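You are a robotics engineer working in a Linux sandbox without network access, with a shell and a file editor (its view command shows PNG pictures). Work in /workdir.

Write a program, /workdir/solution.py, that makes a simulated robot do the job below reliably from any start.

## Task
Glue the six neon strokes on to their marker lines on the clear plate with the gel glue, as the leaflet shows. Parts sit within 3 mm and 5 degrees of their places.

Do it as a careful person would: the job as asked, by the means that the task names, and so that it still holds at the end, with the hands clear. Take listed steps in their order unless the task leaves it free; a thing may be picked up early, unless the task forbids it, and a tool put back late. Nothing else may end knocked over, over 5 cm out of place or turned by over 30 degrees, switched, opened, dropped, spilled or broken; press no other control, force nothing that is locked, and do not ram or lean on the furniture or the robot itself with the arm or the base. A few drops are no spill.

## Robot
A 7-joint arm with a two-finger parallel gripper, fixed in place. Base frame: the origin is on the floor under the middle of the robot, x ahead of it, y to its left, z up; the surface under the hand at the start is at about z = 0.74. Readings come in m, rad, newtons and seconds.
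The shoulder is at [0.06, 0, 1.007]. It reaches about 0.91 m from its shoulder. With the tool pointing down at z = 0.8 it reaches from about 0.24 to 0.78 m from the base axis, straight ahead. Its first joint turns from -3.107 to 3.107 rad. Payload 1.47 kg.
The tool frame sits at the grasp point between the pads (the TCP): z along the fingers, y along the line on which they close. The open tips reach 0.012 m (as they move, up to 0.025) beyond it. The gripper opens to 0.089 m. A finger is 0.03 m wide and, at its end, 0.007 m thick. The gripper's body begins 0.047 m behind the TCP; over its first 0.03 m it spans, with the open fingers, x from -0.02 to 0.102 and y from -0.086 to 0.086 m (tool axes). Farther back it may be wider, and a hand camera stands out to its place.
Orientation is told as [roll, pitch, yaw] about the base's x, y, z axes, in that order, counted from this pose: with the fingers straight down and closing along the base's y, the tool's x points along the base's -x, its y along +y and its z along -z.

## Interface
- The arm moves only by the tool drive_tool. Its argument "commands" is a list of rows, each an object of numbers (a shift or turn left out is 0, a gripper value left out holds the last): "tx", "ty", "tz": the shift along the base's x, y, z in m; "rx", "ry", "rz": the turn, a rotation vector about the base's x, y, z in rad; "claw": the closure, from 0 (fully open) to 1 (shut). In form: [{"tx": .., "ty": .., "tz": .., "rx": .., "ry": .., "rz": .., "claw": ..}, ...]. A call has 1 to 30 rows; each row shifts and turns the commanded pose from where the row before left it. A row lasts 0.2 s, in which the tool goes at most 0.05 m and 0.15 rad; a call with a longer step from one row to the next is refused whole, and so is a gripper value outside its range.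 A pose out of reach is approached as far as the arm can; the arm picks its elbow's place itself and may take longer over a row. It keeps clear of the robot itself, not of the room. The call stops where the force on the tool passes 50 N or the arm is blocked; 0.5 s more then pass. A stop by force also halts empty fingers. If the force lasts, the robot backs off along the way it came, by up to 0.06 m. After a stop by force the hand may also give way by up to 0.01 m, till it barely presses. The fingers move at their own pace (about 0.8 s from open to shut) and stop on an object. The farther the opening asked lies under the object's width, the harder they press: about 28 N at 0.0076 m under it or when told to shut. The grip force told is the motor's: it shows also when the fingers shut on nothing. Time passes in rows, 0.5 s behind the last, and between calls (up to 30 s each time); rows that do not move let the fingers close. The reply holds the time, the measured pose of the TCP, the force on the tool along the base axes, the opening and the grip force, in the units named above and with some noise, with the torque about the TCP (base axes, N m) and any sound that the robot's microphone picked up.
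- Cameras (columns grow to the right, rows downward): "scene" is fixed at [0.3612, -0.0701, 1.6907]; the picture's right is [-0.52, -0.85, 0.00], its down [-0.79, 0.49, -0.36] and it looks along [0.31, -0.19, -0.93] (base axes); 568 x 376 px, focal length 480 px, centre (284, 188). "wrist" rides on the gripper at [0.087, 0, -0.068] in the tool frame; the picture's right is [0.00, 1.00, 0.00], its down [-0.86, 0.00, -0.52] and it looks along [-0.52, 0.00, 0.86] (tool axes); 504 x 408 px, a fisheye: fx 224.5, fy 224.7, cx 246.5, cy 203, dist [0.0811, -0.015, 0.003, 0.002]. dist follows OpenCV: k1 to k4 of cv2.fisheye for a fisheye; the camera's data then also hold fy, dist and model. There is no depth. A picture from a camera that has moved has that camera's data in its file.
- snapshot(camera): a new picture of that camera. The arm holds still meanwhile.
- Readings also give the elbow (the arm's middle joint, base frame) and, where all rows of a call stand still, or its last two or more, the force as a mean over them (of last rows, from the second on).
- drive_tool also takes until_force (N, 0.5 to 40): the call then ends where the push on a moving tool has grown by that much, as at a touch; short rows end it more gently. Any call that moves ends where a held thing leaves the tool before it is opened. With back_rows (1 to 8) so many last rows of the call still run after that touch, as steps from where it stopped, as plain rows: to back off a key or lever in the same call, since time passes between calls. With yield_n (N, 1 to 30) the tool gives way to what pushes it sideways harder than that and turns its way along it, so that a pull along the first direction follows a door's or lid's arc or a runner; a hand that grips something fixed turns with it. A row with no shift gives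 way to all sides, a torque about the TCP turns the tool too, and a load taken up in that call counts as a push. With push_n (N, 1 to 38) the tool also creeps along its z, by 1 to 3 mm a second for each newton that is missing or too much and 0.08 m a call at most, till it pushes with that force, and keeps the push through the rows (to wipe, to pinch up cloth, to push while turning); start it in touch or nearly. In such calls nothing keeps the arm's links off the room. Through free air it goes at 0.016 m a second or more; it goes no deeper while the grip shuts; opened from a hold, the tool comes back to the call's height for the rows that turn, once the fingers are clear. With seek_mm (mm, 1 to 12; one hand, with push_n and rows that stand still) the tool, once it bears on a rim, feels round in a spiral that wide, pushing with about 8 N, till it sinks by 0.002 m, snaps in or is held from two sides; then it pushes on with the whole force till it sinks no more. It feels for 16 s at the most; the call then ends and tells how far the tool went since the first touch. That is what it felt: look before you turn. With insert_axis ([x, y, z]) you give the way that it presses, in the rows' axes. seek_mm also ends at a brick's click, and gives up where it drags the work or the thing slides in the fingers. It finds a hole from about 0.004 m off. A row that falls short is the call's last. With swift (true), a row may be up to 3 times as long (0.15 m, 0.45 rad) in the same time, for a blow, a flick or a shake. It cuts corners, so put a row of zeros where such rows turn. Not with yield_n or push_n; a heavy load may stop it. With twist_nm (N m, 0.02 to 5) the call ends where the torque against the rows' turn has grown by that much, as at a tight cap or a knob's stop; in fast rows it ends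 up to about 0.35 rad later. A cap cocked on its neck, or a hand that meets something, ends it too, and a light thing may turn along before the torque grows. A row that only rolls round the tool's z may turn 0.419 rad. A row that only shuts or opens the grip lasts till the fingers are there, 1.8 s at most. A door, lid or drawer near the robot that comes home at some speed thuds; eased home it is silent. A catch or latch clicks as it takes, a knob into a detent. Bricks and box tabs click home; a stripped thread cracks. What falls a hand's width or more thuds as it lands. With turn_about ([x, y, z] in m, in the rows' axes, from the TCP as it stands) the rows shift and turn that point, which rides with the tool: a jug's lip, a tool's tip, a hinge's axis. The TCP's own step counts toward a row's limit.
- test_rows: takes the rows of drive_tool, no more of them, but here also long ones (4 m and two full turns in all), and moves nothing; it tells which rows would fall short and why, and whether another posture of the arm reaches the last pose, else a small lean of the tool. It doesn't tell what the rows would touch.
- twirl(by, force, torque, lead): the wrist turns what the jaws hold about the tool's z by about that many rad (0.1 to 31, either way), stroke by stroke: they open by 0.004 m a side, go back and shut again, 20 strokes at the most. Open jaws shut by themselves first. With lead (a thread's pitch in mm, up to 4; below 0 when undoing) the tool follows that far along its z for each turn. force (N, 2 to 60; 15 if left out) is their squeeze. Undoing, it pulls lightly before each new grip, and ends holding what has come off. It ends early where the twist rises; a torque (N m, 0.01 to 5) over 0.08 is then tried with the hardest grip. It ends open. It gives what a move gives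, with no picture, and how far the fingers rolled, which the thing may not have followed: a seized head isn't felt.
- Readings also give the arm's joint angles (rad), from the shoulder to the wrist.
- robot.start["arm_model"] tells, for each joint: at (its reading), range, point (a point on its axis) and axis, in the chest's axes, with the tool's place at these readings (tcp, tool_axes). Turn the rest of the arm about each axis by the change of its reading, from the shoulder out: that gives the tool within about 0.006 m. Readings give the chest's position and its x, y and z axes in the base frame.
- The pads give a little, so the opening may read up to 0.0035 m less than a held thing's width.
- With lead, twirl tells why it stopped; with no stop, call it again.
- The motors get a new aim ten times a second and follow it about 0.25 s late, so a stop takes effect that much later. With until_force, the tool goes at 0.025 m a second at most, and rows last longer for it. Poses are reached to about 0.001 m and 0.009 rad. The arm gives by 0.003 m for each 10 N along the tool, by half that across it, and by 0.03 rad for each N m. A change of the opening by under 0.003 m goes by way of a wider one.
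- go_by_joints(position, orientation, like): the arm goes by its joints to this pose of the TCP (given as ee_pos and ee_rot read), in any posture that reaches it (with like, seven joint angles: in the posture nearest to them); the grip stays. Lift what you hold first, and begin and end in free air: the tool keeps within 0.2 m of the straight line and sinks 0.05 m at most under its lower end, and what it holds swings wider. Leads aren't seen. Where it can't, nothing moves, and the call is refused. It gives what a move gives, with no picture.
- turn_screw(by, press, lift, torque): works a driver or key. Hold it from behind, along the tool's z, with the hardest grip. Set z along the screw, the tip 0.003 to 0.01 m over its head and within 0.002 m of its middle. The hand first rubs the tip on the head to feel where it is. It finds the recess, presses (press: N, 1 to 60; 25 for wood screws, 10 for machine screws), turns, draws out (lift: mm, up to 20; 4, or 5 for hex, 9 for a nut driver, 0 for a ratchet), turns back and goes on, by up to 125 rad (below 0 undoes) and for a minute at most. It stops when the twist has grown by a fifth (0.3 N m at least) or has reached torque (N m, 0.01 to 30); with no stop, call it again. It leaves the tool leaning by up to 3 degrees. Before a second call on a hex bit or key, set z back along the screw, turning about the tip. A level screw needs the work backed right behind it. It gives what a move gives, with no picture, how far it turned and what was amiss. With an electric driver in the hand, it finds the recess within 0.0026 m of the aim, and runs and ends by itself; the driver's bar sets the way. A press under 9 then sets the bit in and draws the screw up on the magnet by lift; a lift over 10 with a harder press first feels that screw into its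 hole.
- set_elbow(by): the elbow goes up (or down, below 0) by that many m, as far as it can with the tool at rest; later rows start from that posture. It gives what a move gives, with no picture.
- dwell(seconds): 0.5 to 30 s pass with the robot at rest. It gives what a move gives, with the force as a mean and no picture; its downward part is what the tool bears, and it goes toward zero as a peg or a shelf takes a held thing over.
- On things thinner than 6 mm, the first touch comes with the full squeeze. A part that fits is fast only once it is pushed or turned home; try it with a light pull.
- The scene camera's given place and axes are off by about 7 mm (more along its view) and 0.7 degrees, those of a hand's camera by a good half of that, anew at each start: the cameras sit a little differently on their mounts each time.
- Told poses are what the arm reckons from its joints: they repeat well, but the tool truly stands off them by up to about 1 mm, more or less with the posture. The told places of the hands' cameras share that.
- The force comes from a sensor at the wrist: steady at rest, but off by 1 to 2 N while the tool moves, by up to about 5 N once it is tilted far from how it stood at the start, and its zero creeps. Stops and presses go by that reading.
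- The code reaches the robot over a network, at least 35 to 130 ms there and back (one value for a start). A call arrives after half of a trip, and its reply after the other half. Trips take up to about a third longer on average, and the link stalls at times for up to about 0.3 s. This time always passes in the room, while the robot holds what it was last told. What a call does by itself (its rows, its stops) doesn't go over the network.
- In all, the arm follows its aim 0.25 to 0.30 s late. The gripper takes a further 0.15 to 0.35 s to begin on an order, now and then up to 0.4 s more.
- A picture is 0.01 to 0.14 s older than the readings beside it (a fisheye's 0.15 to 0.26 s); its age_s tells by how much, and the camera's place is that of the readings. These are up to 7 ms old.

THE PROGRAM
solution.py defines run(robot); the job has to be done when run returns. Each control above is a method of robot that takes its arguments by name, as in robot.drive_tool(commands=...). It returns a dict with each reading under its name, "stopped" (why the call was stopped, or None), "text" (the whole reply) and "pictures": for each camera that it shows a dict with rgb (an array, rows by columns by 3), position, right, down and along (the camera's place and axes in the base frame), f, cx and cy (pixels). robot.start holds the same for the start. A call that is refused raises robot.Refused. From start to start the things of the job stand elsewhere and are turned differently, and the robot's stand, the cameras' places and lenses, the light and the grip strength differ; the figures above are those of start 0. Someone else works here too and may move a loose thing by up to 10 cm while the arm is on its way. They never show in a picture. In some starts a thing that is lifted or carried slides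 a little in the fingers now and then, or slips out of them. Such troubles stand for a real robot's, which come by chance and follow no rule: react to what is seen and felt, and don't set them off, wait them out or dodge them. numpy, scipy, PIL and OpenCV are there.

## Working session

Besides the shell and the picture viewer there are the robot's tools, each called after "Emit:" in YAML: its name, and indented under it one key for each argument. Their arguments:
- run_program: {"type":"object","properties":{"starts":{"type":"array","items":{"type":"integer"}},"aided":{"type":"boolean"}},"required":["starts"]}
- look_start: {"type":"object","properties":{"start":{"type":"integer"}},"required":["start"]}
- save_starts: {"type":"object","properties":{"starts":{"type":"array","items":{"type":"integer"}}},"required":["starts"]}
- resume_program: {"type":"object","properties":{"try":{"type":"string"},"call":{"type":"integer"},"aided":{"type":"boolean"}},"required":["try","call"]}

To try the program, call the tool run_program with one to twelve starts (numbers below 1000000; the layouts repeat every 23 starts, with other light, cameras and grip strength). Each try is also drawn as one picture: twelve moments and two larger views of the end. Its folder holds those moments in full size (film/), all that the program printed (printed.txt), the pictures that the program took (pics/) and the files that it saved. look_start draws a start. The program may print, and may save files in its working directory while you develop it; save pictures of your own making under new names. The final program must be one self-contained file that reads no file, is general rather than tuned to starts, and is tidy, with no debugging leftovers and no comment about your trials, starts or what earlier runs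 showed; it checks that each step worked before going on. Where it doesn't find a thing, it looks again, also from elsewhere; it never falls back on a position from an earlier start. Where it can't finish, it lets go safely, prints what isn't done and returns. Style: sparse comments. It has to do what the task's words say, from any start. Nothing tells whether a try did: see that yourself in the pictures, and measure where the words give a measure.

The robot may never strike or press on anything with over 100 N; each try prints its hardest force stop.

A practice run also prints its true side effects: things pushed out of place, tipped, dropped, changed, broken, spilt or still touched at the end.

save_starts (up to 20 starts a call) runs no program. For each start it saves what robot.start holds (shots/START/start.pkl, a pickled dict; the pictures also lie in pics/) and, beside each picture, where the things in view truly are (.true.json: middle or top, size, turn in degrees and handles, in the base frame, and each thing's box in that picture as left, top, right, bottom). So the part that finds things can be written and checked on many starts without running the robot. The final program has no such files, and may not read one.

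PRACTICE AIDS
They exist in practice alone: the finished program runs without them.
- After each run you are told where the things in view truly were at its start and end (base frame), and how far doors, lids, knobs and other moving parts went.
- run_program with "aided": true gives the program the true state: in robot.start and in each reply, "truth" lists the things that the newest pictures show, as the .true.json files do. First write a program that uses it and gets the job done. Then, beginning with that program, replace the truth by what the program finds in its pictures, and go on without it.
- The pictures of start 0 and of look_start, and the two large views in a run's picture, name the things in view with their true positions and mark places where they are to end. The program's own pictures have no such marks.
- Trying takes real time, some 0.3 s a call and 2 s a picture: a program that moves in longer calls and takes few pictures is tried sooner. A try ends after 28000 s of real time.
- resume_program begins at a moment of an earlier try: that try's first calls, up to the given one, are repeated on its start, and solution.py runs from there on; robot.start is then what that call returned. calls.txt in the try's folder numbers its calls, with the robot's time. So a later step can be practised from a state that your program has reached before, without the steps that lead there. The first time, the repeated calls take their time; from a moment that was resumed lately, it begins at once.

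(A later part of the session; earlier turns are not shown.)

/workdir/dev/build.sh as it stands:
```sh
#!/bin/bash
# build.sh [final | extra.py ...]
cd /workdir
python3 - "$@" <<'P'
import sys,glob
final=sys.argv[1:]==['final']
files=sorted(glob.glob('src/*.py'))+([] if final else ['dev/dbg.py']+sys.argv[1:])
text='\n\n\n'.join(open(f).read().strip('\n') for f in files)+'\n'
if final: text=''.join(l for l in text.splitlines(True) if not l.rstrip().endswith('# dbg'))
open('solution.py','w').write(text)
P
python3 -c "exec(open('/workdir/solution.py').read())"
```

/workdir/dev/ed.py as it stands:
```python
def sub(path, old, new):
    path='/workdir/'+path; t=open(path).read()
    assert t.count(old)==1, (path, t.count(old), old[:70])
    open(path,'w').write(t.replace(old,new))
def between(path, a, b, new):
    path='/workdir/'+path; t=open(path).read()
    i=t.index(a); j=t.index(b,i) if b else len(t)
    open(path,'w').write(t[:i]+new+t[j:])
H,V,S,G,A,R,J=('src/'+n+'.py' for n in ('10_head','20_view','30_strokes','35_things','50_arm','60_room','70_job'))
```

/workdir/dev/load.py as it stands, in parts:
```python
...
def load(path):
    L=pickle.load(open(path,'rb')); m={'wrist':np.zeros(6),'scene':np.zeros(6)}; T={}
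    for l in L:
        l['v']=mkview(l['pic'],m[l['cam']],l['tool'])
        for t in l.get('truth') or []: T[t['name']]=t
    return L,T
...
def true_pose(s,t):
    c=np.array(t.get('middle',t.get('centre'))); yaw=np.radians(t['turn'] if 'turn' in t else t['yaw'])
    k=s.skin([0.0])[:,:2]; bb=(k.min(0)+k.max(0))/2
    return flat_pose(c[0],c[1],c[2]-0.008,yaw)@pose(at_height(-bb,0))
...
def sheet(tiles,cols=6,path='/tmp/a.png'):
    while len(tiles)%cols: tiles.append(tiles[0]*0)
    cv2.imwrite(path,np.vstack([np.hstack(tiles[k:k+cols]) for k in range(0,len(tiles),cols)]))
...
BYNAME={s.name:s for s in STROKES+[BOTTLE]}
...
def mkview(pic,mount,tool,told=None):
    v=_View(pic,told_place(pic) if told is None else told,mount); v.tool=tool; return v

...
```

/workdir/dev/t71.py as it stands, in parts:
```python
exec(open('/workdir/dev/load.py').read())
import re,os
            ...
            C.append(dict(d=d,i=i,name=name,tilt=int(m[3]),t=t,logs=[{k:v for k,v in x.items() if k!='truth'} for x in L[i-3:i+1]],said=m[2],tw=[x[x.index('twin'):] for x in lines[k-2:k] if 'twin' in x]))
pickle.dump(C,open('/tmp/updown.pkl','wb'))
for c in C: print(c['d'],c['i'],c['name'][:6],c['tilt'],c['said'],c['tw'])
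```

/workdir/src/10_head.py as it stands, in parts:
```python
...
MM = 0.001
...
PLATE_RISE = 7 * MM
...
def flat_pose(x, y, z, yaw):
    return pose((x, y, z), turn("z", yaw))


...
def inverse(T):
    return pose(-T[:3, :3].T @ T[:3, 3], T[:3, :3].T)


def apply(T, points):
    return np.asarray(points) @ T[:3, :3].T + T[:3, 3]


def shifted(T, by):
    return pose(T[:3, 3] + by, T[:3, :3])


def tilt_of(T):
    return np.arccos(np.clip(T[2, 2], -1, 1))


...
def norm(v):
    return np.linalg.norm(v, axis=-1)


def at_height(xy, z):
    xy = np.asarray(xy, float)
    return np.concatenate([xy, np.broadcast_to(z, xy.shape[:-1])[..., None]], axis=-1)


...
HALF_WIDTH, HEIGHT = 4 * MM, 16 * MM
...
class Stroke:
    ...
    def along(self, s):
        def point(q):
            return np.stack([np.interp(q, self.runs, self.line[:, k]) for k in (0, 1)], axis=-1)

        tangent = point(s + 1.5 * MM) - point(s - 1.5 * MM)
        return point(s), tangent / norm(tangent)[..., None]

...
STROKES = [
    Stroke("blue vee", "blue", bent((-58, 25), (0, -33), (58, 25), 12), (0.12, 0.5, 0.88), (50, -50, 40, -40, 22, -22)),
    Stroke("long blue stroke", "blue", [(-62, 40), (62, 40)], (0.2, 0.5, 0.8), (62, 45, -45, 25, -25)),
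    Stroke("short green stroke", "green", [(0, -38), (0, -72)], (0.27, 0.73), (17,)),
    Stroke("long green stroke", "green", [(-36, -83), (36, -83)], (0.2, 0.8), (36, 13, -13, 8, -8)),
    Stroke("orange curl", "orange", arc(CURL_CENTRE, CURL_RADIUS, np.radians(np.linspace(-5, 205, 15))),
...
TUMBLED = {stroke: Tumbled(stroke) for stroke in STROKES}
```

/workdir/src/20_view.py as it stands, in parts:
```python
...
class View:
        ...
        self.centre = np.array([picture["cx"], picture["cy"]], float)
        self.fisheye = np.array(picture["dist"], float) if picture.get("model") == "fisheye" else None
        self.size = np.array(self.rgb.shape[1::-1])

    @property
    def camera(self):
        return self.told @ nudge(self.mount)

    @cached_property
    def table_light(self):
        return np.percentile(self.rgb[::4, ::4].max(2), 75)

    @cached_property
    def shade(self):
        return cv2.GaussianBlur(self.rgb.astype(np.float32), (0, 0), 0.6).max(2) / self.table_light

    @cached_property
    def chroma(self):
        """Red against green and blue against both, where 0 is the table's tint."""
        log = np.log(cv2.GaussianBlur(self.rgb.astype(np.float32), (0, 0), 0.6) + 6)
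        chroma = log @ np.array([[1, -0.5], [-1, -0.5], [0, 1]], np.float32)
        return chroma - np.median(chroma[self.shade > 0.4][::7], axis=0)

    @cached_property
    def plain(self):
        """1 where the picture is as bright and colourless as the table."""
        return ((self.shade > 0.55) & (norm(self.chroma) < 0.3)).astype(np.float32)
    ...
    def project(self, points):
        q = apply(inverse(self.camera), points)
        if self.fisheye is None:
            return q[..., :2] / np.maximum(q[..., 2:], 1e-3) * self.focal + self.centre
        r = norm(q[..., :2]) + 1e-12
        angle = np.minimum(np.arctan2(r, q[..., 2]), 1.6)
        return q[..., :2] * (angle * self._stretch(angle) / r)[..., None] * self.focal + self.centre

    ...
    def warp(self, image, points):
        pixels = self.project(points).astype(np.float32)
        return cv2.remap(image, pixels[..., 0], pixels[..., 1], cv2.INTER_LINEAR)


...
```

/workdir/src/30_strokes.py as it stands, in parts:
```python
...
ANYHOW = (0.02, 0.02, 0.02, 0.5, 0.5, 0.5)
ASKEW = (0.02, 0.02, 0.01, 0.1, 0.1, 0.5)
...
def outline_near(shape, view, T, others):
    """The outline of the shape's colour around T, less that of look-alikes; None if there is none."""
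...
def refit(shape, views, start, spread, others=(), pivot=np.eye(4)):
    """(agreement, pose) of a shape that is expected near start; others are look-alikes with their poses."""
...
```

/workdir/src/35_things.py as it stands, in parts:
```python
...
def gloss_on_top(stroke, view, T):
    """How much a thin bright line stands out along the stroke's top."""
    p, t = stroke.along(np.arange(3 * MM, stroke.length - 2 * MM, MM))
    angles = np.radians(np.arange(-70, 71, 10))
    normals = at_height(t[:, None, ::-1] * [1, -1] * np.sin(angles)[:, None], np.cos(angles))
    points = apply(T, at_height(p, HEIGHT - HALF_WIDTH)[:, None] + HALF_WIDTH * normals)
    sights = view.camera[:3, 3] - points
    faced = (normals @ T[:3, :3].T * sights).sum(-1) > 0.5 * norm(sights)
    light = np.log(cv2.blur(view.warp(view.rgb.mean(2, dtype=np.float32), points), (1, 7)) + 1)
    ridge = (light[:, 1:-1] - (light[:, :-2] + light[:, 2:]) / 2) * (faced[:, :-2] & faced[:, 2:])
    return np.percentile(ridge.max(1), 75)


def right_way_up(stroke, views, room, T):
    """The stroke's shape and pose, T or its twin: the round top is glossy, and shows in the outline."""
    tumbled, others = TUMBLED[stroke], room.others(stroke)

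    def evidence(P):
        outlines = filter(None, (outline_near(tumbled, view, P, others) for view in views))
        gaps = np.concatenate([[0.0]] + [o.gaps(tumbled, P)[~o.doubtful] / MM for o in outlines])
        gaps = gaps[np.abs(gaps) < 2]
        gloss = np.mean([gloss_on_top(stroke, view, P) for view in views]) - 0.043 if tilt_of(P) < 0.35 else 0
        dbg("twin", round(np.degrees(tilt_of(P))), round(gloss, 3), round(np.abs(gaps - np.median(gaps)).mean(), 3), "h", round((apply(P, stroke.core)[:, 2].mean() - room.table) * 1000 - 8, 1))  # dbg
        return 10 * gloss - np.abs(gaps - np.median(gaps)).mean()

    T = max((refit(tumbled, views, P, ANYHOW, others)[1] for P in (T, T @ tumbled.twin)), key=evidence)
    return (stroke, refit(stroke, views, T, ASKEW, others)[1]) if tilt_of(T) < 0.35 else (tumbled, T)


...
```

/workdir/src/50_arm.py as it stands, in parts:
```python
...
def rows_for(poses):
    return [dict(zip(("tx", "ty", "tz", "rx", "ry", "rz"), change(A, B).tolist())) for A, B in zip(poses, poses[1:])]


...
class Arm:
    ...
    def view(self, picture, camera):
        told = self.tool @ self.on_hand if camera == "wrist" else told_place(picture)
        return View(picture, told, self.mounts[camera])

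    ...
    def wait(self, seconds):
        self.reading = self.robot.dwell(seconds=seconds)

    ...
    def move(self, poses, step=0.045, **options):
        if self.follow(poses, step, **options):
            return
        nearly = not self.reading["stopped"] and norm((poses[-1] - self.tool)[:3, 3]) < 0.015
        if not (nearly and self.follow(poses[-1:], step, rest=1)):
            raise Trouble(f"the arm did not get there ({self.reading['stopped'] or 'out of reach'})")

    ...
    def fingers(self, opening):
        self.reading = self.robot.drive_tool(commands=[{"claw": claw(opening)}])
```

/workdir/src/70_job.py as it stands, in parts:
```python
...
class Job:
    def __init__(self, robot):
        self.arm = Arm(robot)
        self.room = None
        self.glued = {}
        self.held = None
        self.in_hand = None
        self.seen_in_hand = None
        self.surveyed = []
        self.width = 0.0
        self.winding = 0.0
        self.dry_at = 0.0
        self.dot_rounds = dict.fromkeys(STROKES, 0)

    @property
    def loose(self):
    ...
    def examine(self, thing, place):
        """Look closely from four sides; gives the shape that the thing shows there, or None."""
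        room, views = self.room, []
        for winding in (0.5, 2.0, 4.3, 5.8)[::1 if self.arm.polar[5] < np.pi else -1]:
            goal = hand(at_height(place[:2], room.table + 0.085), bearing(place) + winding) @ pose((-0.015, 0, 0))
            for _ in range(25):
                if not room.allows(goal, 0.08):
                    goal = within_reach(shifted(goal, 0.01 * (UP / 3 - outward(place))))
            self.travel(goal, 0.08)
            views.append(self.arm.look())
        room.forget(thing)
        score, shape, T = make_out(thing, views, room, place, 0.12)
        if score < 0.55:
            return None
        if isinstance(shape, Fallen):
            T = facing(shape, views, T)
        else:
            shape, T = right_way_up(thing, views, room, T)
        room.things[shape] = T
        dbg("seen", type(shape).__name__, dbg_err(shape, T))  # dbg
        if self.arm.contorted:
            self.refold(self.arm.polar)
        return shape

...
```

```bash
cd /workdir; cat > dev/t72.py <<'E'
exec(open('/workdir/dev/load.py').read())
C=pickle.load(open('/tmp/updown.pkl','rb')); tiles=[]
want=[('049_start146',109),('049_start146',121),('041_start117',97),('041_start117',109),('035_start13',21),('035_start13',33),('035_start9',21),('042_start127',29)]
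for c in C:
    if (c['d'],c['i']) in want:
        for l in c['logs']:
            v=mkview(l['pic'],l['mount'],l['tool'],l['told']); p=v.project(np.array(c['t']['centre'])); k=200/76
            M=np.array([[k,0,100-k*p[0]],[0,k,100-k*p[1]]]); im=cv2.warpAffine(v.rgb[...,::-1].copy(),M,(200,200),flags=cv2.INTER_CUBIC)[::-1,::-1].copy()
            cv2.putText(im,f"{c['d'][9:]} {c['tilt']}",(4,16),0,.5,(0,0,255),1); tiles.append(im)
sheet(tiles,8)
E
python3 dev/t72.py
```

```text
(no output)
```

View /tmp/a.png

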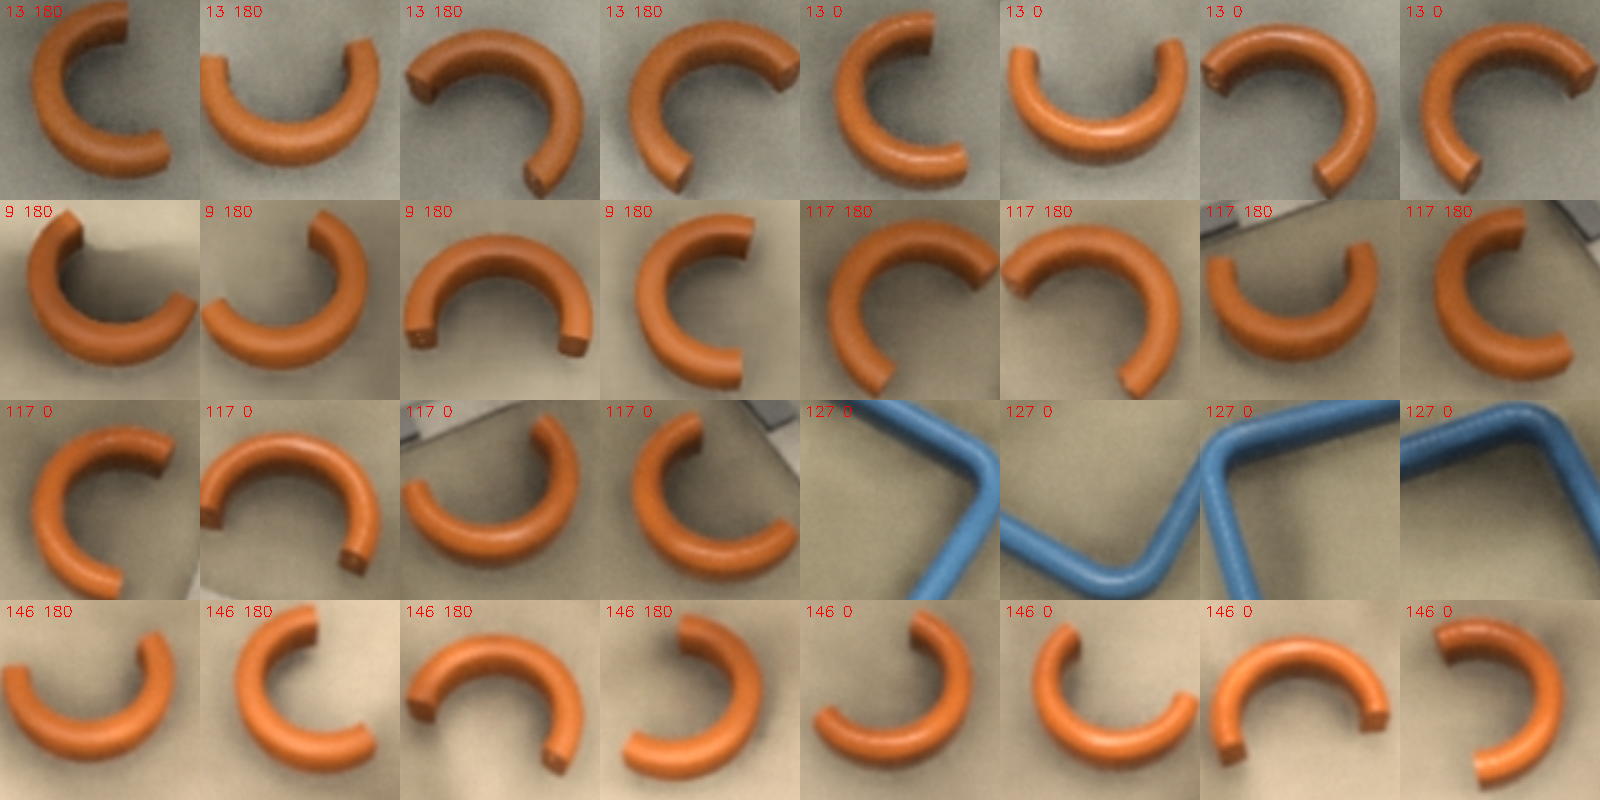

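```bash
cd /workdir; cat > dev/t73.py <<'E'
exec(open('/workdir/dev/load.py').read())
dbg=lambda *a:0
C=pickle.load(open('/tmp/updown.pkl','rb')); out=[]
class FakeRoom:
    def __init__(s,z): s.table=z
    def on_look_alike(s,shape,p): return np.zeros(p.shape[:-1],bool)
for c in C:
    s=BYNAME[c['name']]; V=[mkview(l['pic'],l['mount'],l['tool'],l['told']) for l in c['logs']]; t=c['t']; table=c['logs'][0]['plate'][2,3]-PLATE_RISE
    others=[(BYNAME[k],T) for k,T in c['logs'][0]['strokes'].items() if k!=s.name and k in BYNAME and k!='glue bottle']
    best=(0,None)
    for dy in ([0] if c['tilt']<90 else np.radians(np.arange(0,360,30))):
        tt=dict(t); tt['yaw']=t['yaw']+np.degrees(dy); best=max(best,refit(s,V,true_pose(s,tt),ASKEW,others),key=lambda f:f[0])
    P=refit(TUMBLED[s],V,best[1],ANYHOW,others)[1]; Q=refit(TUMBLED[s],V,P@TUMBLED[s].twin,ANYHOW,others)[1]
    c.update(P=P,Q=Q,table=table,score=best[0],others=[(o.name,T) for o,T in others])
pickle.dump(C,open('/tmp/updown2.pkl','wb')); print([round(c['score'],2) for c in C])
E
time python3 dev/t73.py
```

```text
[np.float64(0.99), np.float64(0.92), np.float64(0.99), np.float64(0.96), np.float64(0.91), np.float64(0.99), np.float64(0.97), np.float64(0.84), np.float64(0.95), np.float64(0.87), np.float64(0.95), np.float64(0.87), np.float64(0.95), np.float64(0.95), np.float64(0.9), np.float64(0.96), np.float64(0.94), np.float64(0.98), np.float64(0.96), np.float64(0.93), np.float64(0.96), np.float64(0.96), np.float64(0.99), np.float64(0.94), np.float64(0.99), np.float64(0.93), np.float64(0.96), np.float64(0.96), np.float64(0.86), np.float64(0.94), np.float64(0.98), np.float64(0.98), np.float64(0.95), np.float64(0.91), np.float64(0.86), np.float64(0.87), np.float64(0.96), np.float64(0.95), np.float64(0.97), np.float64(0.99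), np.float64(0.95), np.float64(0.93), np.float64(0.97), np.float64(0.97), np.float64(0.97), np.float64(0.99), np.float64(0.95), np.float64(0.99), np.float64(0.96), np.float64(0.96), np.float64(0.96), np.float64(0.97), np.float64(0.98), np.float64(0.99), np.float64(0.98), np.float64(0.99), np.float64(0.97), np.float64(0.99), np.float64(0.98), np.float64(0.96), np.float64(0.99), np.float64(0.97), np.float64(0.97), np.float64(0.98), np.float64(0.99), np.float64(0.98), np.float64(0.98), np.float64(0.99), np.float64(0.98), np.float64(0.98), np.float64(0.97), np.float64(0.96), np.float64(0.95), np.float64(0.96), np.float64(0.85)]
real	2m39.089s
user	2m37.543s
sys	0m1.141s
```

```bash
cd /workdir; cat > dev/t74.py <<'E'
exec(open('/workdir/dev/load.py').read())
C=pickle.load(open('/tmp/updown2.pkl','rb'))
def strip(stroke,view,T,image,step=10):
    p, t = stroke.along(np.arange(3 * MM, stroke.length - 2 * MM, MM))
    angles = np.radians(np.arange(-70, 71, step))
    normals = at_height(t[:, None, ::-1] * [1, -1] * np.sin(angles)[:, None], np.cos(angles))
    points = apply(T, at_height(p, HEIGHT - HALF_WIDTH)[:, None] + HALF_WIDTH * normals)
    sights = view.camera[:3, 3] - points
    faced = (normals @ T[:3, :3].T * sights).sum(-1) > 0.5 * norm(sights)
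    return view.warp(image,points),faced
def gloss(stroke,view,T,image,k,pct,blur=7):
    a,faced=strip(stroke,view,T,image); light=np.log(cv2.blur(a,(1,blur))+1)
    ridge=(light[:,k:-k]-(light[:,:-2*k]+light[:,2*k:])/2)*(faced[:,:-2*k]&faced[:,2*k:])
    return np.percentile(ridge.max(1),pct)
def sharp(view):
    g=np.log(view.rgb[...,1].astype(np.float32)+20); a=cv2.GaussianBlur(g,(0,0),.7); b=cv2.GaussianBlur(g,(0,0),2)
    f=lambda im:np.hypot(cv2.Sobel(im,-1,1,0),cv2.Sobel(im,-1,0,1))
    fa,fb=f(a),f(b); top=fa>np.percentile(fa,99); return np.median(fa[top]/fb[top])
def wires(stroke,V,T):
    # profile of the cut ends by height
    out=[];w=[]
    for p,t,side in zip(*stroke.along(np.array([0,stroke.length])),(-1,1)):
        end=T@flat_pose(*p,0,np.arctan2(*(side*t)[::-1]))
        y,z=np.meshgrid(np.arange(-2.5,2.6,.5)*MM,np.arange(1,15.1,1)*MM); pts=apply(end,np.stack([y*0,y,z],-1))
        for v in V:
            d=v.camera[:3,3]-end[:3,3]; c=d@end[:3,0]/norm(d)
            if c>.25: out.append(np.log(v.warp(v.rgb.astype(np.float32),pts)+6)); w.append(c)
    return out,w
rows=[]
for c in C:
    s=BYNAME[c['name']]; V=[mkview(l['pic'],l['mount'],l['tool'],l['told']) for l in c['logs']]; P=c['P']; c['V']=V
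    f={}
    for cn,fn in (('mean',lambda v:v.rgb.mean(2,dtype=np.float32)),('min',lambda v:v.rgb.min(2).astype(np.float32))):
        for k in (1,2,3):
            for pct in (50,75,90): f[cn,k,pct]=np.mean([gloss(s,v,P,fn(v),k,pct) for v in V])
    f['h']=-(apply(P,s.core)[:,2].mean()-c['table']-.008)*1000
    c['f']=f; c['sharp']=np.mean([sharp(v) for v in V])
if __name__=='__main__':
  for key in C[0]['f']:
    up=np.array([c['f'][key] for c in C if c['tilt']<90 and c['name'][0]=='o']); dn=np.array([c['f'][key] for c in C if c['tilt']>90]); vee=np.array([c['f'][key] for c in C if c['tilt']<90 and c['name'][0]=='b'])
    print(key,'up',np.sort(up)[:3].round(3).tolist(),'vee',np.sort(vee)[:2].round(3).tolist(),'down',np.sort(dn)[::-1][:3].round(3).tolist(),'ratio',round(up.min()/dn.max(),2))
  seen=set()
  for c in C:
    if (c['d'][4:],c['tilt']>90,c['name']) not in seen: seen.add((c['d'][4:],c['tilt']>90,c['name'])); print(c['d'][9:],c['name'][:4],c['tilt'],round(c['sharp'],2),round(c['f']['mean',1,75],3),round(c['f']['min',1,75],3),end=' | ')
E
python3 dev/t74.py
```

```text
('mean', 1, 50) up [0.020999999716877937, 0.026000000536441803, 0.027000000700354576] vee [0.029999999329447746, 0.032999999821186066] down [0.026000000536441803, 0.024000000208616257, 0.02199999988079071] ratio 0.83
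('mean', 1, 75) up [0.03200000151991844, 0.03500000014901161, 0.03500000014901161] vee [0.04600000008940697, 0.052000001072883606] down [0.035999998450279236, 0.03200000151991844, 0.029999999329447746] ratio 0.89
('mean', 1, 90) up [0.041999999433755875, 0.0430000014603138, 0.0430000014603138] vee [0.06199999898672104, 0.06400000303983688] down [0.0430000014603138, 0.041999999433755875, 0.03500000014901161] ratio 0.97
('mean', 2, 50) up [0.06700000166893005, 0.0820000022649765, 0.08500000089406967] vee [0.08299999684095383, 0.08900000154972076] down [0.08500000089406967, 0.07999999821186066, 0.0729999989271164] ratio 0.79
('mean', 2, 75) up [0.10300000011920929, 0.1120000034570694, 0.11299999803304672] vee [0.13300000131130219, 0.14399999380111694] down [0.11500000208616257, 0.10499999672174454, 0.10000000149011612] ratio 0.89
('mean', 2, 90) up [0.13600000739097595, 0.13699999451637268, 0.1379999965429306] vee [0.17499999701976776, 0.17900000512599945] down [0.13899999856948853, 0.13300000131130219, 0.11599999666213989] ratio 0.97
('mean', 3, 50) up [0.11699999868869781, 0.13099999725818634, 0.13300000131130219] vee [0.12800000607967377, 0.1340000033378601] down [0.14900000393390656, 0.1459999978542328, 0.13099999725818634] ratio 0.79
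('mean', 3, 75) up [0.17100000381469727, 0.1770000010728836, 0.17900000512599945] vee [0.19900000095367432, 0.20100000500679016] down [0.18700000643730164, 0.18199999630451202, 0.1770000010728836] ratio 0.92
('mean', 3, 90) up [0.22100000083446503, 0.22100000083446503, 0.2240000069141388] vee [0.23600000143051147, 0.25] down [0.22200000286102295, 0.20999999344348907, 0.20000000298023224] ratio 0.99
('min', 1, 50) up [0.041999999433755875, 0.05700000002980232, 0.06300000101327896] vee [0.04800000041723251, 0.04899999871850014] down [0.052000001072883606, 0.052000001072883606, 0.04399999976158142] ratio 0.81
('min', 1, 75) up [0.0689999982714653, 0.08100000023841858, 0.08100000023841858] vee [0.06800000369548798, 0.07999999821186066] down [0.0729999989271164, 0.0689999982714653, 0.05999999865889549] ratio 0.95
('min', 1, 90) up [0.09099999815225601, 0.09600000083446503, 0.09600000083446503] vee [0.09300000220537186, 0.0989999994635582] down [0.0860000029206276, 0.08299999684095383, 0.06499999761581421] ratio 1.06
('min', 2, 50) up [0.12399999797344208, 0.17000000178813934, 0.1720000058412552] vee [0.11500000208616257, 0.12600000202655792] down [0.1770000010728836, 0.17499999701976776, 0.1509999930858612] ratio 0.7
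('min', 2, 75) up [0.21799999475479126, 0.24899999797344208, 0.25099998712539673] vee [0.19300000369548798, 0.22599999606609344] down [0.24899999797344208, 0.2280000001192093, 0.210999995470047] ratio 0.88
('min', 2, 90) up [0.2879999876022339, 0.3100000023841858, 0.3109999895095825] vee [0.2709999978542328, 0.28299999237060547] down [0.2840000092983246, 0.27799999713897705, 0.23000000417232513] ratio 1.01
('min', 3, 50) up [0.17900000512599945, 0.22499999403953552, 0.22599999606609344] vee [0.1469999998807907, 0.17000000178813934] down [0.3160000145435333, 0.3019999861717224, 0.27900001406669617] ratio 0.57
('min', 3, 75) up [0.3440000116825104, 0.3580000102519989, 0.375] vee [0.27399998903274536, 0.2879999876022339] down [0.41200000047683716, 0.39800000190734863, 0.3889999985694885] ratio 0.83
('min', 3, 90) up [0.4569999873638153, 0.4869999885559082, 0.492000013589859] vee [0.3490000069141388, 0.3880000114440918] down [0.4729999899864197, 0.44999998807907104, 0.42500001192092896] ratio 0.97
h up [-2.103, -1.929, -1.895] vee [-8.921, -8.821] down [-1.81, -1.981, -2.229] ratio 1.16
13 oran 180 1.88 0.036 0.073 | 13 oran 0 1.88 0.069 0.14 | 9 oran 180 1.91 0.032 0.069 | 9 oran 0 1.9 0.073 0.154 | 9 pink 180 1.91 0.03 0.04 | 9 pink 0 1.91 0.059 0.082 | 13 pink 0 1.85 0.054 0.077 | 100 blue 0 2.0 0.078 0.122 | 106 oran 0 1.97 0.1 0.195 | 103 oran 0 1.78 0.058 0.124 | 111 blue 0 1.74 0.055 0.087 | 1 oran 0 2.02 0.106 0.221 | 1 blue 0 2.02 0.087 0.121 | 108 oran 0 2.04 0.065 0.138 | 108 blue 0 2.03 0.068 0.105 | 112 blue 0 1.72 0.056 0.088 | 117 oran 0 1.72 0.049 0.107 | 117 oran 180 1.73 0.028 0.06 | 118 pink 0 1.66 0.036 0.05 | 119 blue 0 1.89 0.079 0.12 | 119 oran 0 1.88 0.068 0.146 | 124 blue 0 2.1 0.115 0.163 | 125 pink 0 1.87 0.058 0.083 | 127 blue 0 1.72 0.046 0.068 |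 130 blue 0 1.91 0.079 0.124 | 131 oran 0 1.94 0.062 0.132 | 132 blue 0 1.79 0.061 0.094 | 132 oran 0 1.78 0.05 0.105 | 132 pink 0 1.76 0.037 0.051 | 137 pink 0 2.1 0.056 0.077 | 142 blue 0 1.96 0.074 0.122 | 145 oran 0 2.06 0.117 0.243 | 136 blue 0 1.79 0.052 0.08 | 136 oran 0 1.79 0.059 0.12 | 146 oran 0 1.66 0.032 0.069 | 146 oran 180 1.65 0.024 0.052 | 148 oran 0 1.92 0.071 0.154 | 150 oran 0 1.82 0.059 0.126 | 150 pink 0 1.82 0.045 0.063 | 152 blue 0 2.12 0.093 0.142 | 
```

```bash
cd /workdir; cat > dev/t75.py <<'E'
__name__='x'
exec(open('/workdir/dev/t74.py').read())
rows=[]
for c in C:
    s=BYNAME[c['name']]; tb=TUMBLED[s]; others=[(BYNAME[n],T) for n,T in c['others']]
    def ol(P):
        outlines = filter(None, (outline_near(tb, view, P, others) for view in c['V']))
        gaps = np.concatenate([[0.0]] + [o.gaps(tb, P)[~o.doubtful] / MM for o in outlines]); gaps = gaps[np.abs(gaps) < 2]
        return np.abs(gaps - np.median(gaps)).mean()
    rows.append((c['d'],c['name'][0],c['tilt']>90,c['sharp'],c['f']['mean',1,75],c['f']['mean',1,90],c['f']['min',1,90],ol(c['P'])-ol(c['Q']),-c['f']['h']))
pickle.dump(rows,open('/tmp/ud3.pkl','wb'))
E
python3 dev/t75.py; python3 - <<'E'
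import pickle,numpy as np
np.set_printoptions(precision=2,suppress=True,linewidth=170)
R=pickle.load(open('/tmp/ud3.pkl','rb')); A=np.array([r[3:] for r in R]); dn=np.array([r[2] for r in R]); k=np.array([r[1] for r in R])
for col,name in ((1,'mean75'),(2,'mean90'),(3,'min90')):
    o=k=='o'; X=np.c_[np.ones(o.sum()),np.log(A[o,0]),dn[o]*1.,dn[o]*np.log(A[o,0])]; b=np.linalg.lstsq(X,np.log(A[o,col]),rcond=None)[0]; print(name,b,(np.log(A[o,col])-X@b).std())
for p,a in ((4,0.0038),(4,0.0036),(3.5,.005)):
  for w in (0,5,10):
    e=np.log(A[:,1]/(a*A[:,0]**p))-w*(A[:,4]-.015)
    print(p,a,w,'up o',np.sort(e[~dn&(k=='o')])[:4],'vee',np.sort(e[~dn&(k=='b')])[:3],'hook',np.sort(e[~dn&(k=='p')])[:1],'down',np.sort(e[dn])[::-1][:4])
E
```

```text
mean75 [-5.39  4.2   0.66 -2.1 ] 0.10790673160872542
mean90 [-5.19  4.24  0.31 -1.56] 0.10583221809157331
min90 [-4.23  3.84  0.27 -1.53] 0.09081312602752963
4 0.0038 0 up o [-0.02  0.04  0.09  0.11] vee [0.04 0.05 0.2 ] hook [-0.27] down [-0.04 -0.05 -0.05 -0.07]
4 0.0038 5 up o [0.13 0.15 0.15 0.18] vee [0.01 0.26 0.3 ] hook [2.02] down [-0.11 -0.12 -0.13 -0.2 ]
4 0.0038 10 up o [0.15 0.17 0.31 0.31] vee [-0.01  0.29  0.4 ] hook [4.32] down [-0.18 -0.19 -0.23 -0.3 ]
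4 0.0036 0 up o [0.04 0.09 0.14 0.17] vee [0.09 0.11 0.25] hook [-0.22] down [ 0.02  0.01  0.01 -0.02]
4 0.0036 5 up o [0.19 0.2  0.2  0.23] vee [0.07 0.31 0.36] hook [2.08] down [-0.06 -0.06 -0.08 -0.14]
4 0.0036 10 up o [0.21 0.22 0.37 0.37] vee [0.04 0.34 0.46] hook [4.37] down [-0.13 -0.14 -0.17 -0.24]
3.5 0.005 0 up o [0.06 0.07 0.1  0.18] vee [0.12 0.13 0.3 ] hook [-0.18] down [-0.06 -0.07 -0.07 -0.1 ]
3.5 0.005 5 up o [0.2  0.21 0.21 0.23] vee [0.09 0.34 0.36] hook [2.12] down [-0.14 -0.14 -0.15 -0.22]
3.5 0.005 10 up o [0.22 0.24 0.33 0.33] vee [0.06 0.36 0.4 ] hook [4.41] down [-0.2  -0.21 -0.25 -0.32]
```

```bash
cd /workdir; python3 - <<'E'
exec(open('/workdir/dev/ed.py').read())
sub(V,'''    @cached_property
    def plain(self):''','''    @cached_property
    def sharpness(self):
        """How much steeper the strongest edges are in fine than in coarse."""
        light = np.log(self.rgb[..., 1].astype(np.float32) + 20)
        fine, coarse = (np.hypot(cv2.Sobel(soft, -1, 1, 0), cv2.Sobel(soft, -1, 0, 1))
                        for soft in (cv2.GaussianBlur(light, (0, 0), blur) for blur in (0.7, 2)))
        edges = fine > np.percentile(fine, 99)
        return np.median(fine[edges] / coarse[edges])

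    @cached_property
    def plain(self):''')
sub(G,'''    """How much a thin bright line stands out along the stroke's top."""''','''    """How much a thin bright line stands out along the stroke's top; over 1 if that is glossy."""''')
sub(G,"    return np.percentile(ridge.max(1), 75)\n","    return max(np.percentile(ridge.max(1), 75), 0.001) / (0.0043 * view.sharpness ** 3.5)\n")
sub(G,"def right_way_up(stroke, views, room, T):","def right_way_up(stroke, views, room, T, benefit):")
sub(G,"gloss = np.mean([gloss_on_top(stroke, view, P) for view in views]) - 0.043 if tilt_of(P) < 0.35 else 0","gloss = np.log(np.mean([gloss_on_top(stroke, v, P) for v in views])) + benefit if tilt_of(P) < 0.35 else 0")
sub(G,"return 10 * gloss - np.abs(gaps - np.median(gaps)).mean()","return gloss - 7 * np.abs(gaps - np.median(gaps)).mean()")
sub(G,'''the round top is glossy, and shows in the outline."""''','''the round top is glossy, and shows in the outline.

    benefit is that of the doubt, for standing upright."""''')
sub(J,"            shape, T = right_way_up(thing, views, room, T)\n","""            shape, T = right_way_up(thing, views, room, T, 0.12 * self.seen_overturned[thing])
            self.seen_overturned[thing] += tilt_of(T) > 2.8
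""")
sub(J,"        self.dot_rounds = dict.fromkeys(STROKES, 0)\n","        self.dot_rounds = dict.fromkeys(STROKES, 0)\n        self.seen_overturned = dict.fromkeys(STROKES, 0)\n")
E
python3 dev/t51.py 41 42 45 49; grep -B14 "did not stick" runs/049_start138/out.txt runs/049_start148/out.txt | grep " over \| dots \| dot \| carry \| down \| off \| pull\| age" | cut -c10-170
```

```text
true-believed: hover(x,y) carry(x,y) | plate believed-true | final | lean
blue vee 49 
 mean [-0.4  0.3 -0.3  0.1 -0.1 -0.  -0.5  0.1  0.4] 
 sd   [0.7 0.6 0.7 0.5 0.5 0.5 0.6 0.5 1.2]
    045_start145 [-2.   0.4 -1.   0.3 -0.7  0.1 -1.4  1.4  0.1]
long blue stroke 48 
 mean [ 0.2  0.1  0.3 -0.   0.   0.   0.2 -0.   0.8] 
 sd   [0.6 0.4 0.7 0.5 0.6 0.6 0.8 0.7 3.6]
    045_start135 [-0.1  0.1  1.  -0.2  1.2  0.8  2.   1.   0.4]
    045_start136 [ 1.8  0.8  0.8  0.6  1.6 -1.   2.  -1.   0.2]
short green stroke 49 
 mean [ 0.2  0.1  0.1 -0.1  0.1  0.2  0.2  0.2  1.3] 
 sd   [0.6 0.6 0.7 0.5 0.5 0.7 0.7 0.6 3.6]
long green stroke 48 
 mean [-0.   0.2  0.   0.1  0.1  0.1  0.1 -0.1  2.4] 
 sd   [0.7 0.6 0.6 0.4 0.6 0.6 0.8 0.7 7.1]
    041_start115 [-0.1  1.1 -0.1  0.2  0.7 -0.8 -1.  -2.   0. ]
    045_start138 [ 0.3 -0.2  0.7  0.2  0.9  0.3  2.  -0.   0.2]
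    049_start150 [ 0.6 -0.2  0.4  0.1  0.8  0.8  2.   0.   8.9]
    049_start152 [ 2.1 -0.4  1.4 -0.4  0.5  1.1  2.   0.   0.2]
orange curl 45 
 mean [-0.4  0.1 -0.6  0.1  0.1  0.3 -0.4  0.1  1.3] 
 sd   [0.7 0.7 1.  0.6 0.4 0.6 1.1 0.7 2.8]
    042_start126 [-0.5  0.4  2.3  0.1 -0.1  0.2  2.5 -0.6  0.2]
    042_start131 [-1.1 -1.1 -2.4  0.2  0.1  1.4 -2.3  1.5  0.3]
    049_start136 [-0.8 -0.5 -2.4 -0.5  0.7  1.3 -2.5  0.5  0.4]
    049_start148 [-0.2 -0.1 -2.5  0.1 -0.1  1.4 -3.3  1.7  0.2]
pink hook 45 
 mean [-0.1  0.1  0.1  0.  -0.   0.  -0.1 -0.1  4.7] 
 sd   [0.7 0.6 0.9 0.4 0.8 0.7 0.9 0.7 9.8]
    041_start116 [ 1.7 -0.   1.8 -0.3 -0.   1.2  1.4  1.5 34.4]
    049_start145 [ 0.4  1.1  0.7  0.4  0.5 -2.1  1.3 -2.2  0.2]
start138/out.txt- 306.2 p40 over short green stroke 0.99 [-0.1 -0.1 -0.3] err [-0.7  0.6 -0.5] -1 tilt 0 cost 0.0
start138/out.txt- 315.1 p41 carry short green stroke 0 0.008 err [-0.   0.  -0.7] -0 tilt 1
start138/out.txt- 315.1 p41 glue age 34.1
start138/out.txt- 320.0 p41 down [ 0.4  0.3  0.   0.1  0.1 -0. ] [0.7, -0.3, 0.3] 4.8
start138/out.txt- 321.6 p42 off TRUE [ 0. -1.  0.] 180.0 tilt 0
start138/out.txt- 341.5 p42 pull 3.0 [0.2, -0.1, 0.1] 0.008
start138/out.txt- 344.1 p42 pull -5.4 [0.3, -0.1, 0.0] 0.008
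start148/out.txt- 106.7 p18 over blue vee 0.99 [ 0.1  0.3 -0.1] err [-1.  -0.2  0.1] -0 tilt 0 cost 0.0
start148/out.txt- 119.5 p19 carry blue vee 0 0.008 err [0.6 0.3 0.1] 0 tilt 0
start148/out.txt- 119.5 p19 glue age 41.7
start148/out.txt- 124.7 p19 down [ 0.2 -0.5  0.1 -0.1 -0.3  0.2] [-1.1, 0.2, 2.4] 7.6
start148/out.txt- 125.9 p20 off TRUE [-1. -1.  0.] 0.0 tilt 0
start148/out.txt- 145.7 p20 pull 1.3 [0.4, -0.4, 0.5] 0.008
start148/out.txt- 147.9 p20 pull -6.5 [-0.1, 0.4, 0.4] 0.008
```

```bash
cd /workdir; grep -B24 -A12 "did not stick" runs/049_start138/out.txt | cut -c1-150 | grep -v "plate\|route"; echo; grep -B26 -A10 "did not stick" runs/049_start148/out.txt | cut -c1-150| grep -v "plate\|route"; grep -l "did not stick" runs/04*/out.txt
```

```text
 275.6 p35 hold glue bottle 0.93 [-0.  -0.1 -0.8 -0.2  0.   0. ] 0.0256 old err [ 2.1 -1.9 -0.3] tilt 2 new err [ 2.1 -1.8 -1.1] tilt 2
 281.0 p35 dot [ 0.6 -0.3  0.3] [0.3, 0.3, 0.2]
 283.8 p35 dot [-0.2  0.5  0.3] [0.5, 0.4, 0.5]
 285.1 p36 hold glue bottle 0.91 [-0.  -0.1 -0.8 -0.2 -0.   0. ] 0.0256 old err [ 1.2 -1.3  0.2] tilt 2 new err [ 1.2 -1.2 -0.6] tilt 2
 285.1 p36 dots seen 2 of 2
 288.8 p37 hold glue bottle 0.96 [-0.  -0.7 -0.9 -0.5 -0.   0. ] 0.0256 old err [ 1.8 -2.2  0.1] tilt 2 new err [ 1.6 -2.3 -0.8] tilt 2
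 290.9 p38 hold glue bottle 0.95 [-0.  -0.7 -0.6 -0.6 -0.   0. ] 0.0256 old err [ 1.  -2.  -0.4] tilt 2 new err [ 0.8 -2.1 -1. ] tilt 2
 295.3 p38 returned [-0.   0.4 14. ] [0.3, 0.0, 0.5]
 299.8 p38 sought [ 2.3 -1.7  0.4] stopped in row 3: it sank and bears again, or is held from two sides; the commanded pose is now the measured one
 302.4 p39 holder 0.73 [ 2.4 -1.5] err [-0.6 -1.8 -0. ] tilt 0
 306.2 p40 over short green stroke 0.99 [-0.1 -0.1 -0.3] err [-0.7  0.6 -0.5] -1 tilt 0 cost 0.0
 310.4 p40 took [-0.  -0.5  0.4 -0.   0.1  0.2] [0.4, -0.2, 0.1]
 315.1 p41 carry short green stroke 0 0.008 err [-0.   0.  -0.7] -0 tilt 1
 315.1 p41 glue age 34.1
 320.0 p41 down [ 0.4  0.3  0.   0.1  0.1 -0. ] [0.7, -0.3, 0.3] 4.8
 321.6 p42 off TRUE [ 0. -1.  0.] 180.0 tilt 0
 341.5 p42 pull 3.0 [0.2, -0.1, 0.1] 0.008
 344.1 p42 pull -5.4 [0.3, -0.1, 0.0] 0.008
 346.4 p42 TROUBLE the short green stroke did not stick | 0.545] elbow: [0.247, -0.0952, 1.2181] joints allow a turn about the tool's z of: [4.189, -3
 348.8 p45 over short green stroke 0.98 [-0.1 -2.6 -0.3] err [-1.7 -0.5 -0.5] -0 tilt 0 cost 0.0
 356.4 p45 pull 6.9 [0.2, 0.0, 0.0] 0.008
 360.3 p45 took [-0.   0.1 -0.1  0.1  0.1  0.2] [0.4, 0.0, 0.1]
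 370.4 p46 down [ 0.5 -0.4  2.   0.   0.1 -0. ] [-1.3, 0.9, 4.8] 5.3
 379.1 p47 over short green stroke 0.99 [ 0.7  0.9 -0. ] err [-0.6  0.1 -0.5] -0 tilt 0 cost 0.0
 382.0 p48 holder 0.9 [1.1 0.4] err [-0.6 -1.8 -0. ] tilt 0
 386.8 p48 gripped [-0.6 -0.8 -0.6  0.1  0.2 -0.1] [0.5, 0.4, 0.1]
 388.2 p49 hold glue bottle 0.88 [-0.1 -0.1  1.4 -0.2 -0.  -0. ] 0.026 old err [ 0.2 -0.4 -0.4] tilt 0 new err [ 0.2 -0.4  1. ] tilt 0
 393.3 p50 hold glue bottle 0.88 [-0.1 -0.2  1.4 -0.3  0.   0. ] 0.026 old err [-0.3  0.2  0.4] tilt 0 new err [-0.3  0.2  1.8] tilt 0

  65.5 p11 gripped [-0.5 -0.4  0.2  0.2  0.2 -0.2] [0.3, 0.2, 0.2]
  66.9 p12 hold glue bottle 0.96 [ 0.  -0.2  0.3 -0.1  0.   0. ] 0.0256 old err [-0.3 -0.7  0.1] tilt 0 new err [-0.3 -0.7  0.4] tilt 0
  72.3 p13 hold glue bottle 0.94 [-0.  -0.1  0.  -0.1 -0.   0. ] 0.0256 old err [-0.3 -0.3  0.2] tilt 0 new err [-0.3 -0.3  0.2] tilt 0
  77.8 p13 dot [-0.6 -0.5 -0.2] [0.1, 0.1, 0.7]
  82.1 p13 dot [ 0.7  0.9 -0.4] [-0.2, 0.7, 0.8]
  86.5 p13 dot [ 0.4 -1.1 -0.2] [0.1, 0.3, 0.7]
  88.1 p14 hold glue bottle 0.92 [-0.  -0.   0.1  0.1 -0.  -0. ] 0.0256 old err [ 0.3 -0.6 -0.5] tilt 0 new err [ 0.3 -0.7 -0.4] tilt 0
  88.1 p14 dots seen 3 of 3
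  91.4 p15 hold glue bottle 0.91 [-0.  -0.7 -0.  -0.5 -0.   0. ] 0.0256 old err [ 0.5 -0.9  0.1] tilt 0 new err [ 0.2 -1.1  0.1] tilt 0
  93.3 p16 hold glue bottle 0.96 [ 0.  -0.3  0.3 -0.2 -0.   0. ] 0.0256 old err [-0.6 -0.8 -0.8] tilt 0 new err [-0.6 -0.9 -0.5] tilt 0
  98.5 p16 returned [0.8 0.1 0. ] [0.0, -0.1, 0.5]
 101.2 p17 holder 0.9 [ 0.3 -0.4] err [0.1 0.3 0.6] tilt 0
 106.7 p18 over blue vee 0.99 [ 0.1  0.3 -0.1] err [-1.  -0.2  0.1] -0 tilt 0 cost 0.0
 112.1 p18 took [-0.1 -0.5  0.2  0.3  0.3 -0.3] [0.0, 0.0, 0.2]
 119.5 p19 carry blue vee 0 0.008 err [0.6 0.3 0.1] 0 tilt 0
 119.5 p19 glue age 41.7
 124.7 p19 down [ 0.2 -0.5  0.1 -0.1 -0.3  0.2] [-1.1, 0.2, 2.4] 7.6
 125.9 p20 off TRUE [-1. -1.  0.] 0.0 tilt 0
 145.7 p20 pull 1.3 [0.4, -0.4, 0.5] 0.008
 147.9 p20 pull -6.5 [-0.1, 0.4, 0.4] 0.008
 150.2 p20 TROUBLE the blue vee did not stick | 943] elbow: [0.238, -0.0279, 1.2441] joints allow a turn about the tool's z of: [1.745, -5.76] chest p
 158.0 p23 over blue vee 0.97 [ 0.8 -0.4  0. ] err [-0.2 -0.2  0.1] -0 tilt 0 cost 0.0
 165.4 p23 pull 6.2 [-0.1, 0.2, 0.2] 0.008
 169.2 p23 took [ 0.3  0.5 -0.1  0.1  0.2  0.1] [0.2, -0.1, 0.2]
 181.8 p24 down [-0.5 -0.3 -0.1  0.   0.2 -0. ] [-0.1, -0.1, 1.5] 6.9
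 190.7 p25 over blue vee 0.99 [-0.8  0.1  0.1] err [ 0.6 -0.3  0.1] -0 tilt 0 cost 0.0
 194.6 p26 holder 0.94 [ 1.3 -0.7] err [0.1 0.3 0.6] tilt 0
 198.3 p26 gripped [ 0.3  0.3  0.6  0.1  0.2 -0. ] [0.2, 0.0, 0.2]
 199.8 p27 hold glue bottle 0.96 [ 0.  -0.1  0.1 -0.1 -0.   0. ] 0.0259 old err [-0.2 -0.3 -0.2] tilt 0 new err [-0.2 -0.3 -0.1] tilt 0
runs/049_start138/out.txt
runs/049_start148/out.txt
```

```bash
cd /workdir; diff runs/045_start138/solution.py runs/049_start138/solution.py | grep -v dbg | head -150; grep -n "" runs/049_start148/calls.txt | sed -n '78,104p' | cut -c1-200
```

```text
502c502
<     good = int((np.abs(fit.fun) < 0.6).sum())
---
>     good = int((np.abs(fit.fun) < 1.0).sum())
612a613
> ROLLED = (0.01, 0.4 * MM, 0.01, 0.004, 0, 0.01)
1416a1418
> SNAP_FORCE = 16.0  # frees what has fallen on to one dot of glue, and leaves the plate in its stops
1444a1447,1448
>         self.seen_in_hand = None
>         self.surveyed = []
1537c1541,1542
<         holder = find_holder(views, plate[2, 3] - PLATE_RISE + HOLDER_FLOOR)
---
>         self.surveyed += views
>         holder = find_holder(self.surveyed, plate[2, 3] - PLATE_RISE + HOLDER_FLOOR)
1611a1617
>         self.seen_in_hand = None
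1651c1657
<     def holds_fast(self, width):
---
>     def holds_fast(self, width, force=3.0):
1657c1663
<             arm.feel(shifted(start, way * 6 * MM * start[:3, 1] * [1, 1, 0]), force=3, step=MM)
---
>             arm.feel(shifted(start, way * 6 * MM * start[:3, 1] * [1, 1, 0]), force, step=MM)
1677c1683,1684
<         if room.by_the_plate(apply(T, shape.hull)).any() and self.holds_fast(grip.width):
---
>         if (room.by_the_plate(apply(T, shape.hull)).any()
>                 and self.holds_fast(grip.width) and self.holds_fast(grip.width, SNAP_FORCE)):
1770a1778
>         self.track_roll(view)
1772a1781,1793
>     def track_roll(self, view):
>         """A roll along the pads is nearly in the line of sight, so it is told by comparing pictures of one hold."""
>         score, T = refit(BOTTLE, [view], self.held_at, ROLLED, pivot=pinch_of(BOTTLE, self.in_hand))
>         seen = apply(inverse(self.arm.tool), T[:3, 3])
>         if self.seen_in_hand is None:
>             self.seen_in_hand = seen
>         moved = (seen - self.seen_in_hand) @ self.in_hand[:3, :3]
>         if score > 0.8 and norm(moved) > 2.5 * MM:
>             self.seen_in_hand = seen
>             if abs(moved[2]) < 1.5 * MM:
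>                 self.in_hand = self.in_hand @ pose(at_height(moved[:2], 0))
> 
1776c1797
<         self.room.bottle_home = score > 0.6
---
>         self.room.bottle_home = score > 0.45
1847c1868,1871
<         if self.held_at[2, 3] - dot[2] < 2 * HOP or not arm.feel(self.nozzle_at(dot + HOP * UP), step=5 * MM):
---
>         if self.held_at[2, 3] - dot[2] > 2 * HOP and arm.feel(self.nozzle_at(dot + HOP * UP), step=5 * MM):
>             arm.rise(HOP)
>         else:
1849,1850c1873,1874
<             if not arm.feel(shifted(arm.aim, -2 * HOP * UP)):
<                 raise Trouble("the nozzle did not touch the plate")
---
>         if not arm.feel(shifted(arm.aim, (dot[2] - HOP - self.held_at[2, 3]) * UP)):
>             raise Trouble("the nozzle did not touch the plate")
78:78 118.4 s drive_tool
79:79 119.5 s dwell
80:80 119.6 s snapshot
81:81 120.5 s drive_tool
82:82 121.7 s drive_tool
83:83 123.0 s drive_tool
84:84 124.7 s drive_tool
85:85 125.9 s drive_tool
86:86 126.0 s snapshot
87:87 143.1 s dwell
88:88 144.3 s drive_tool
89:89 145.7 s drive_tool
90:90 147.9 s drive_tool
91:91 149.2 s drive_tool
92:92 150.2 s drive_tool
93:93 150.3 s snapshot
94:94 150.4 s snapshot
95:95 151.7 s drive_tool
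96:96 151.9 s test_rows
97:97 158.0 s drive_tool
98:98 158.1 s snapshot
99:99 159.5 s drive_tool
100:100 160.4 s drive_tool
101:101 161.8 s drive_tool
102:102 163.5 s drive_tool
103:103 165.4 s drive_tool
104:104 166.6 s drive_tool
```

```bash
cd /workdir; cat > dev/exp_bond.py <<'E'
def _holds_fast(self, width, force=3.0):
    arm, start, opening = self.arm, self.arm.aim, self.arm.opening
    arm.fingers(width - 3 * MM)
    y = start[:3, 1] * [1, 1, 0]
    arm.wait(0.5); f0 = np.array(arm.reading["wrist_force"]); tr = []
    for k in range(1, 15):
        P = shifted(start, k * 0.5 * MM * y)
        arm.reading = arm.robot.drive_tool(commands=rows_for([arm.aim, P]) + [{"tz": 0.0}] * 2); arm.aim = P
        f = float(-(np.array(arm.reading["wrist_force"]) - f0) @ y); tr.append((round(float((inverse(start) @ arm.tool)[1, 3]) * 1000, 1), round(f, 1)))
        if f > 20 or (k > 2 and f < max(t[1] for t in tr) - 3): break
    dbg("BOND", tr)
    arm.move([start]); arm.fingers(opening)
    return True
Job.holds_fast = _holds_fast
E
dev/build.sh dev/exp_bond.py
```

```text
(no output)
```

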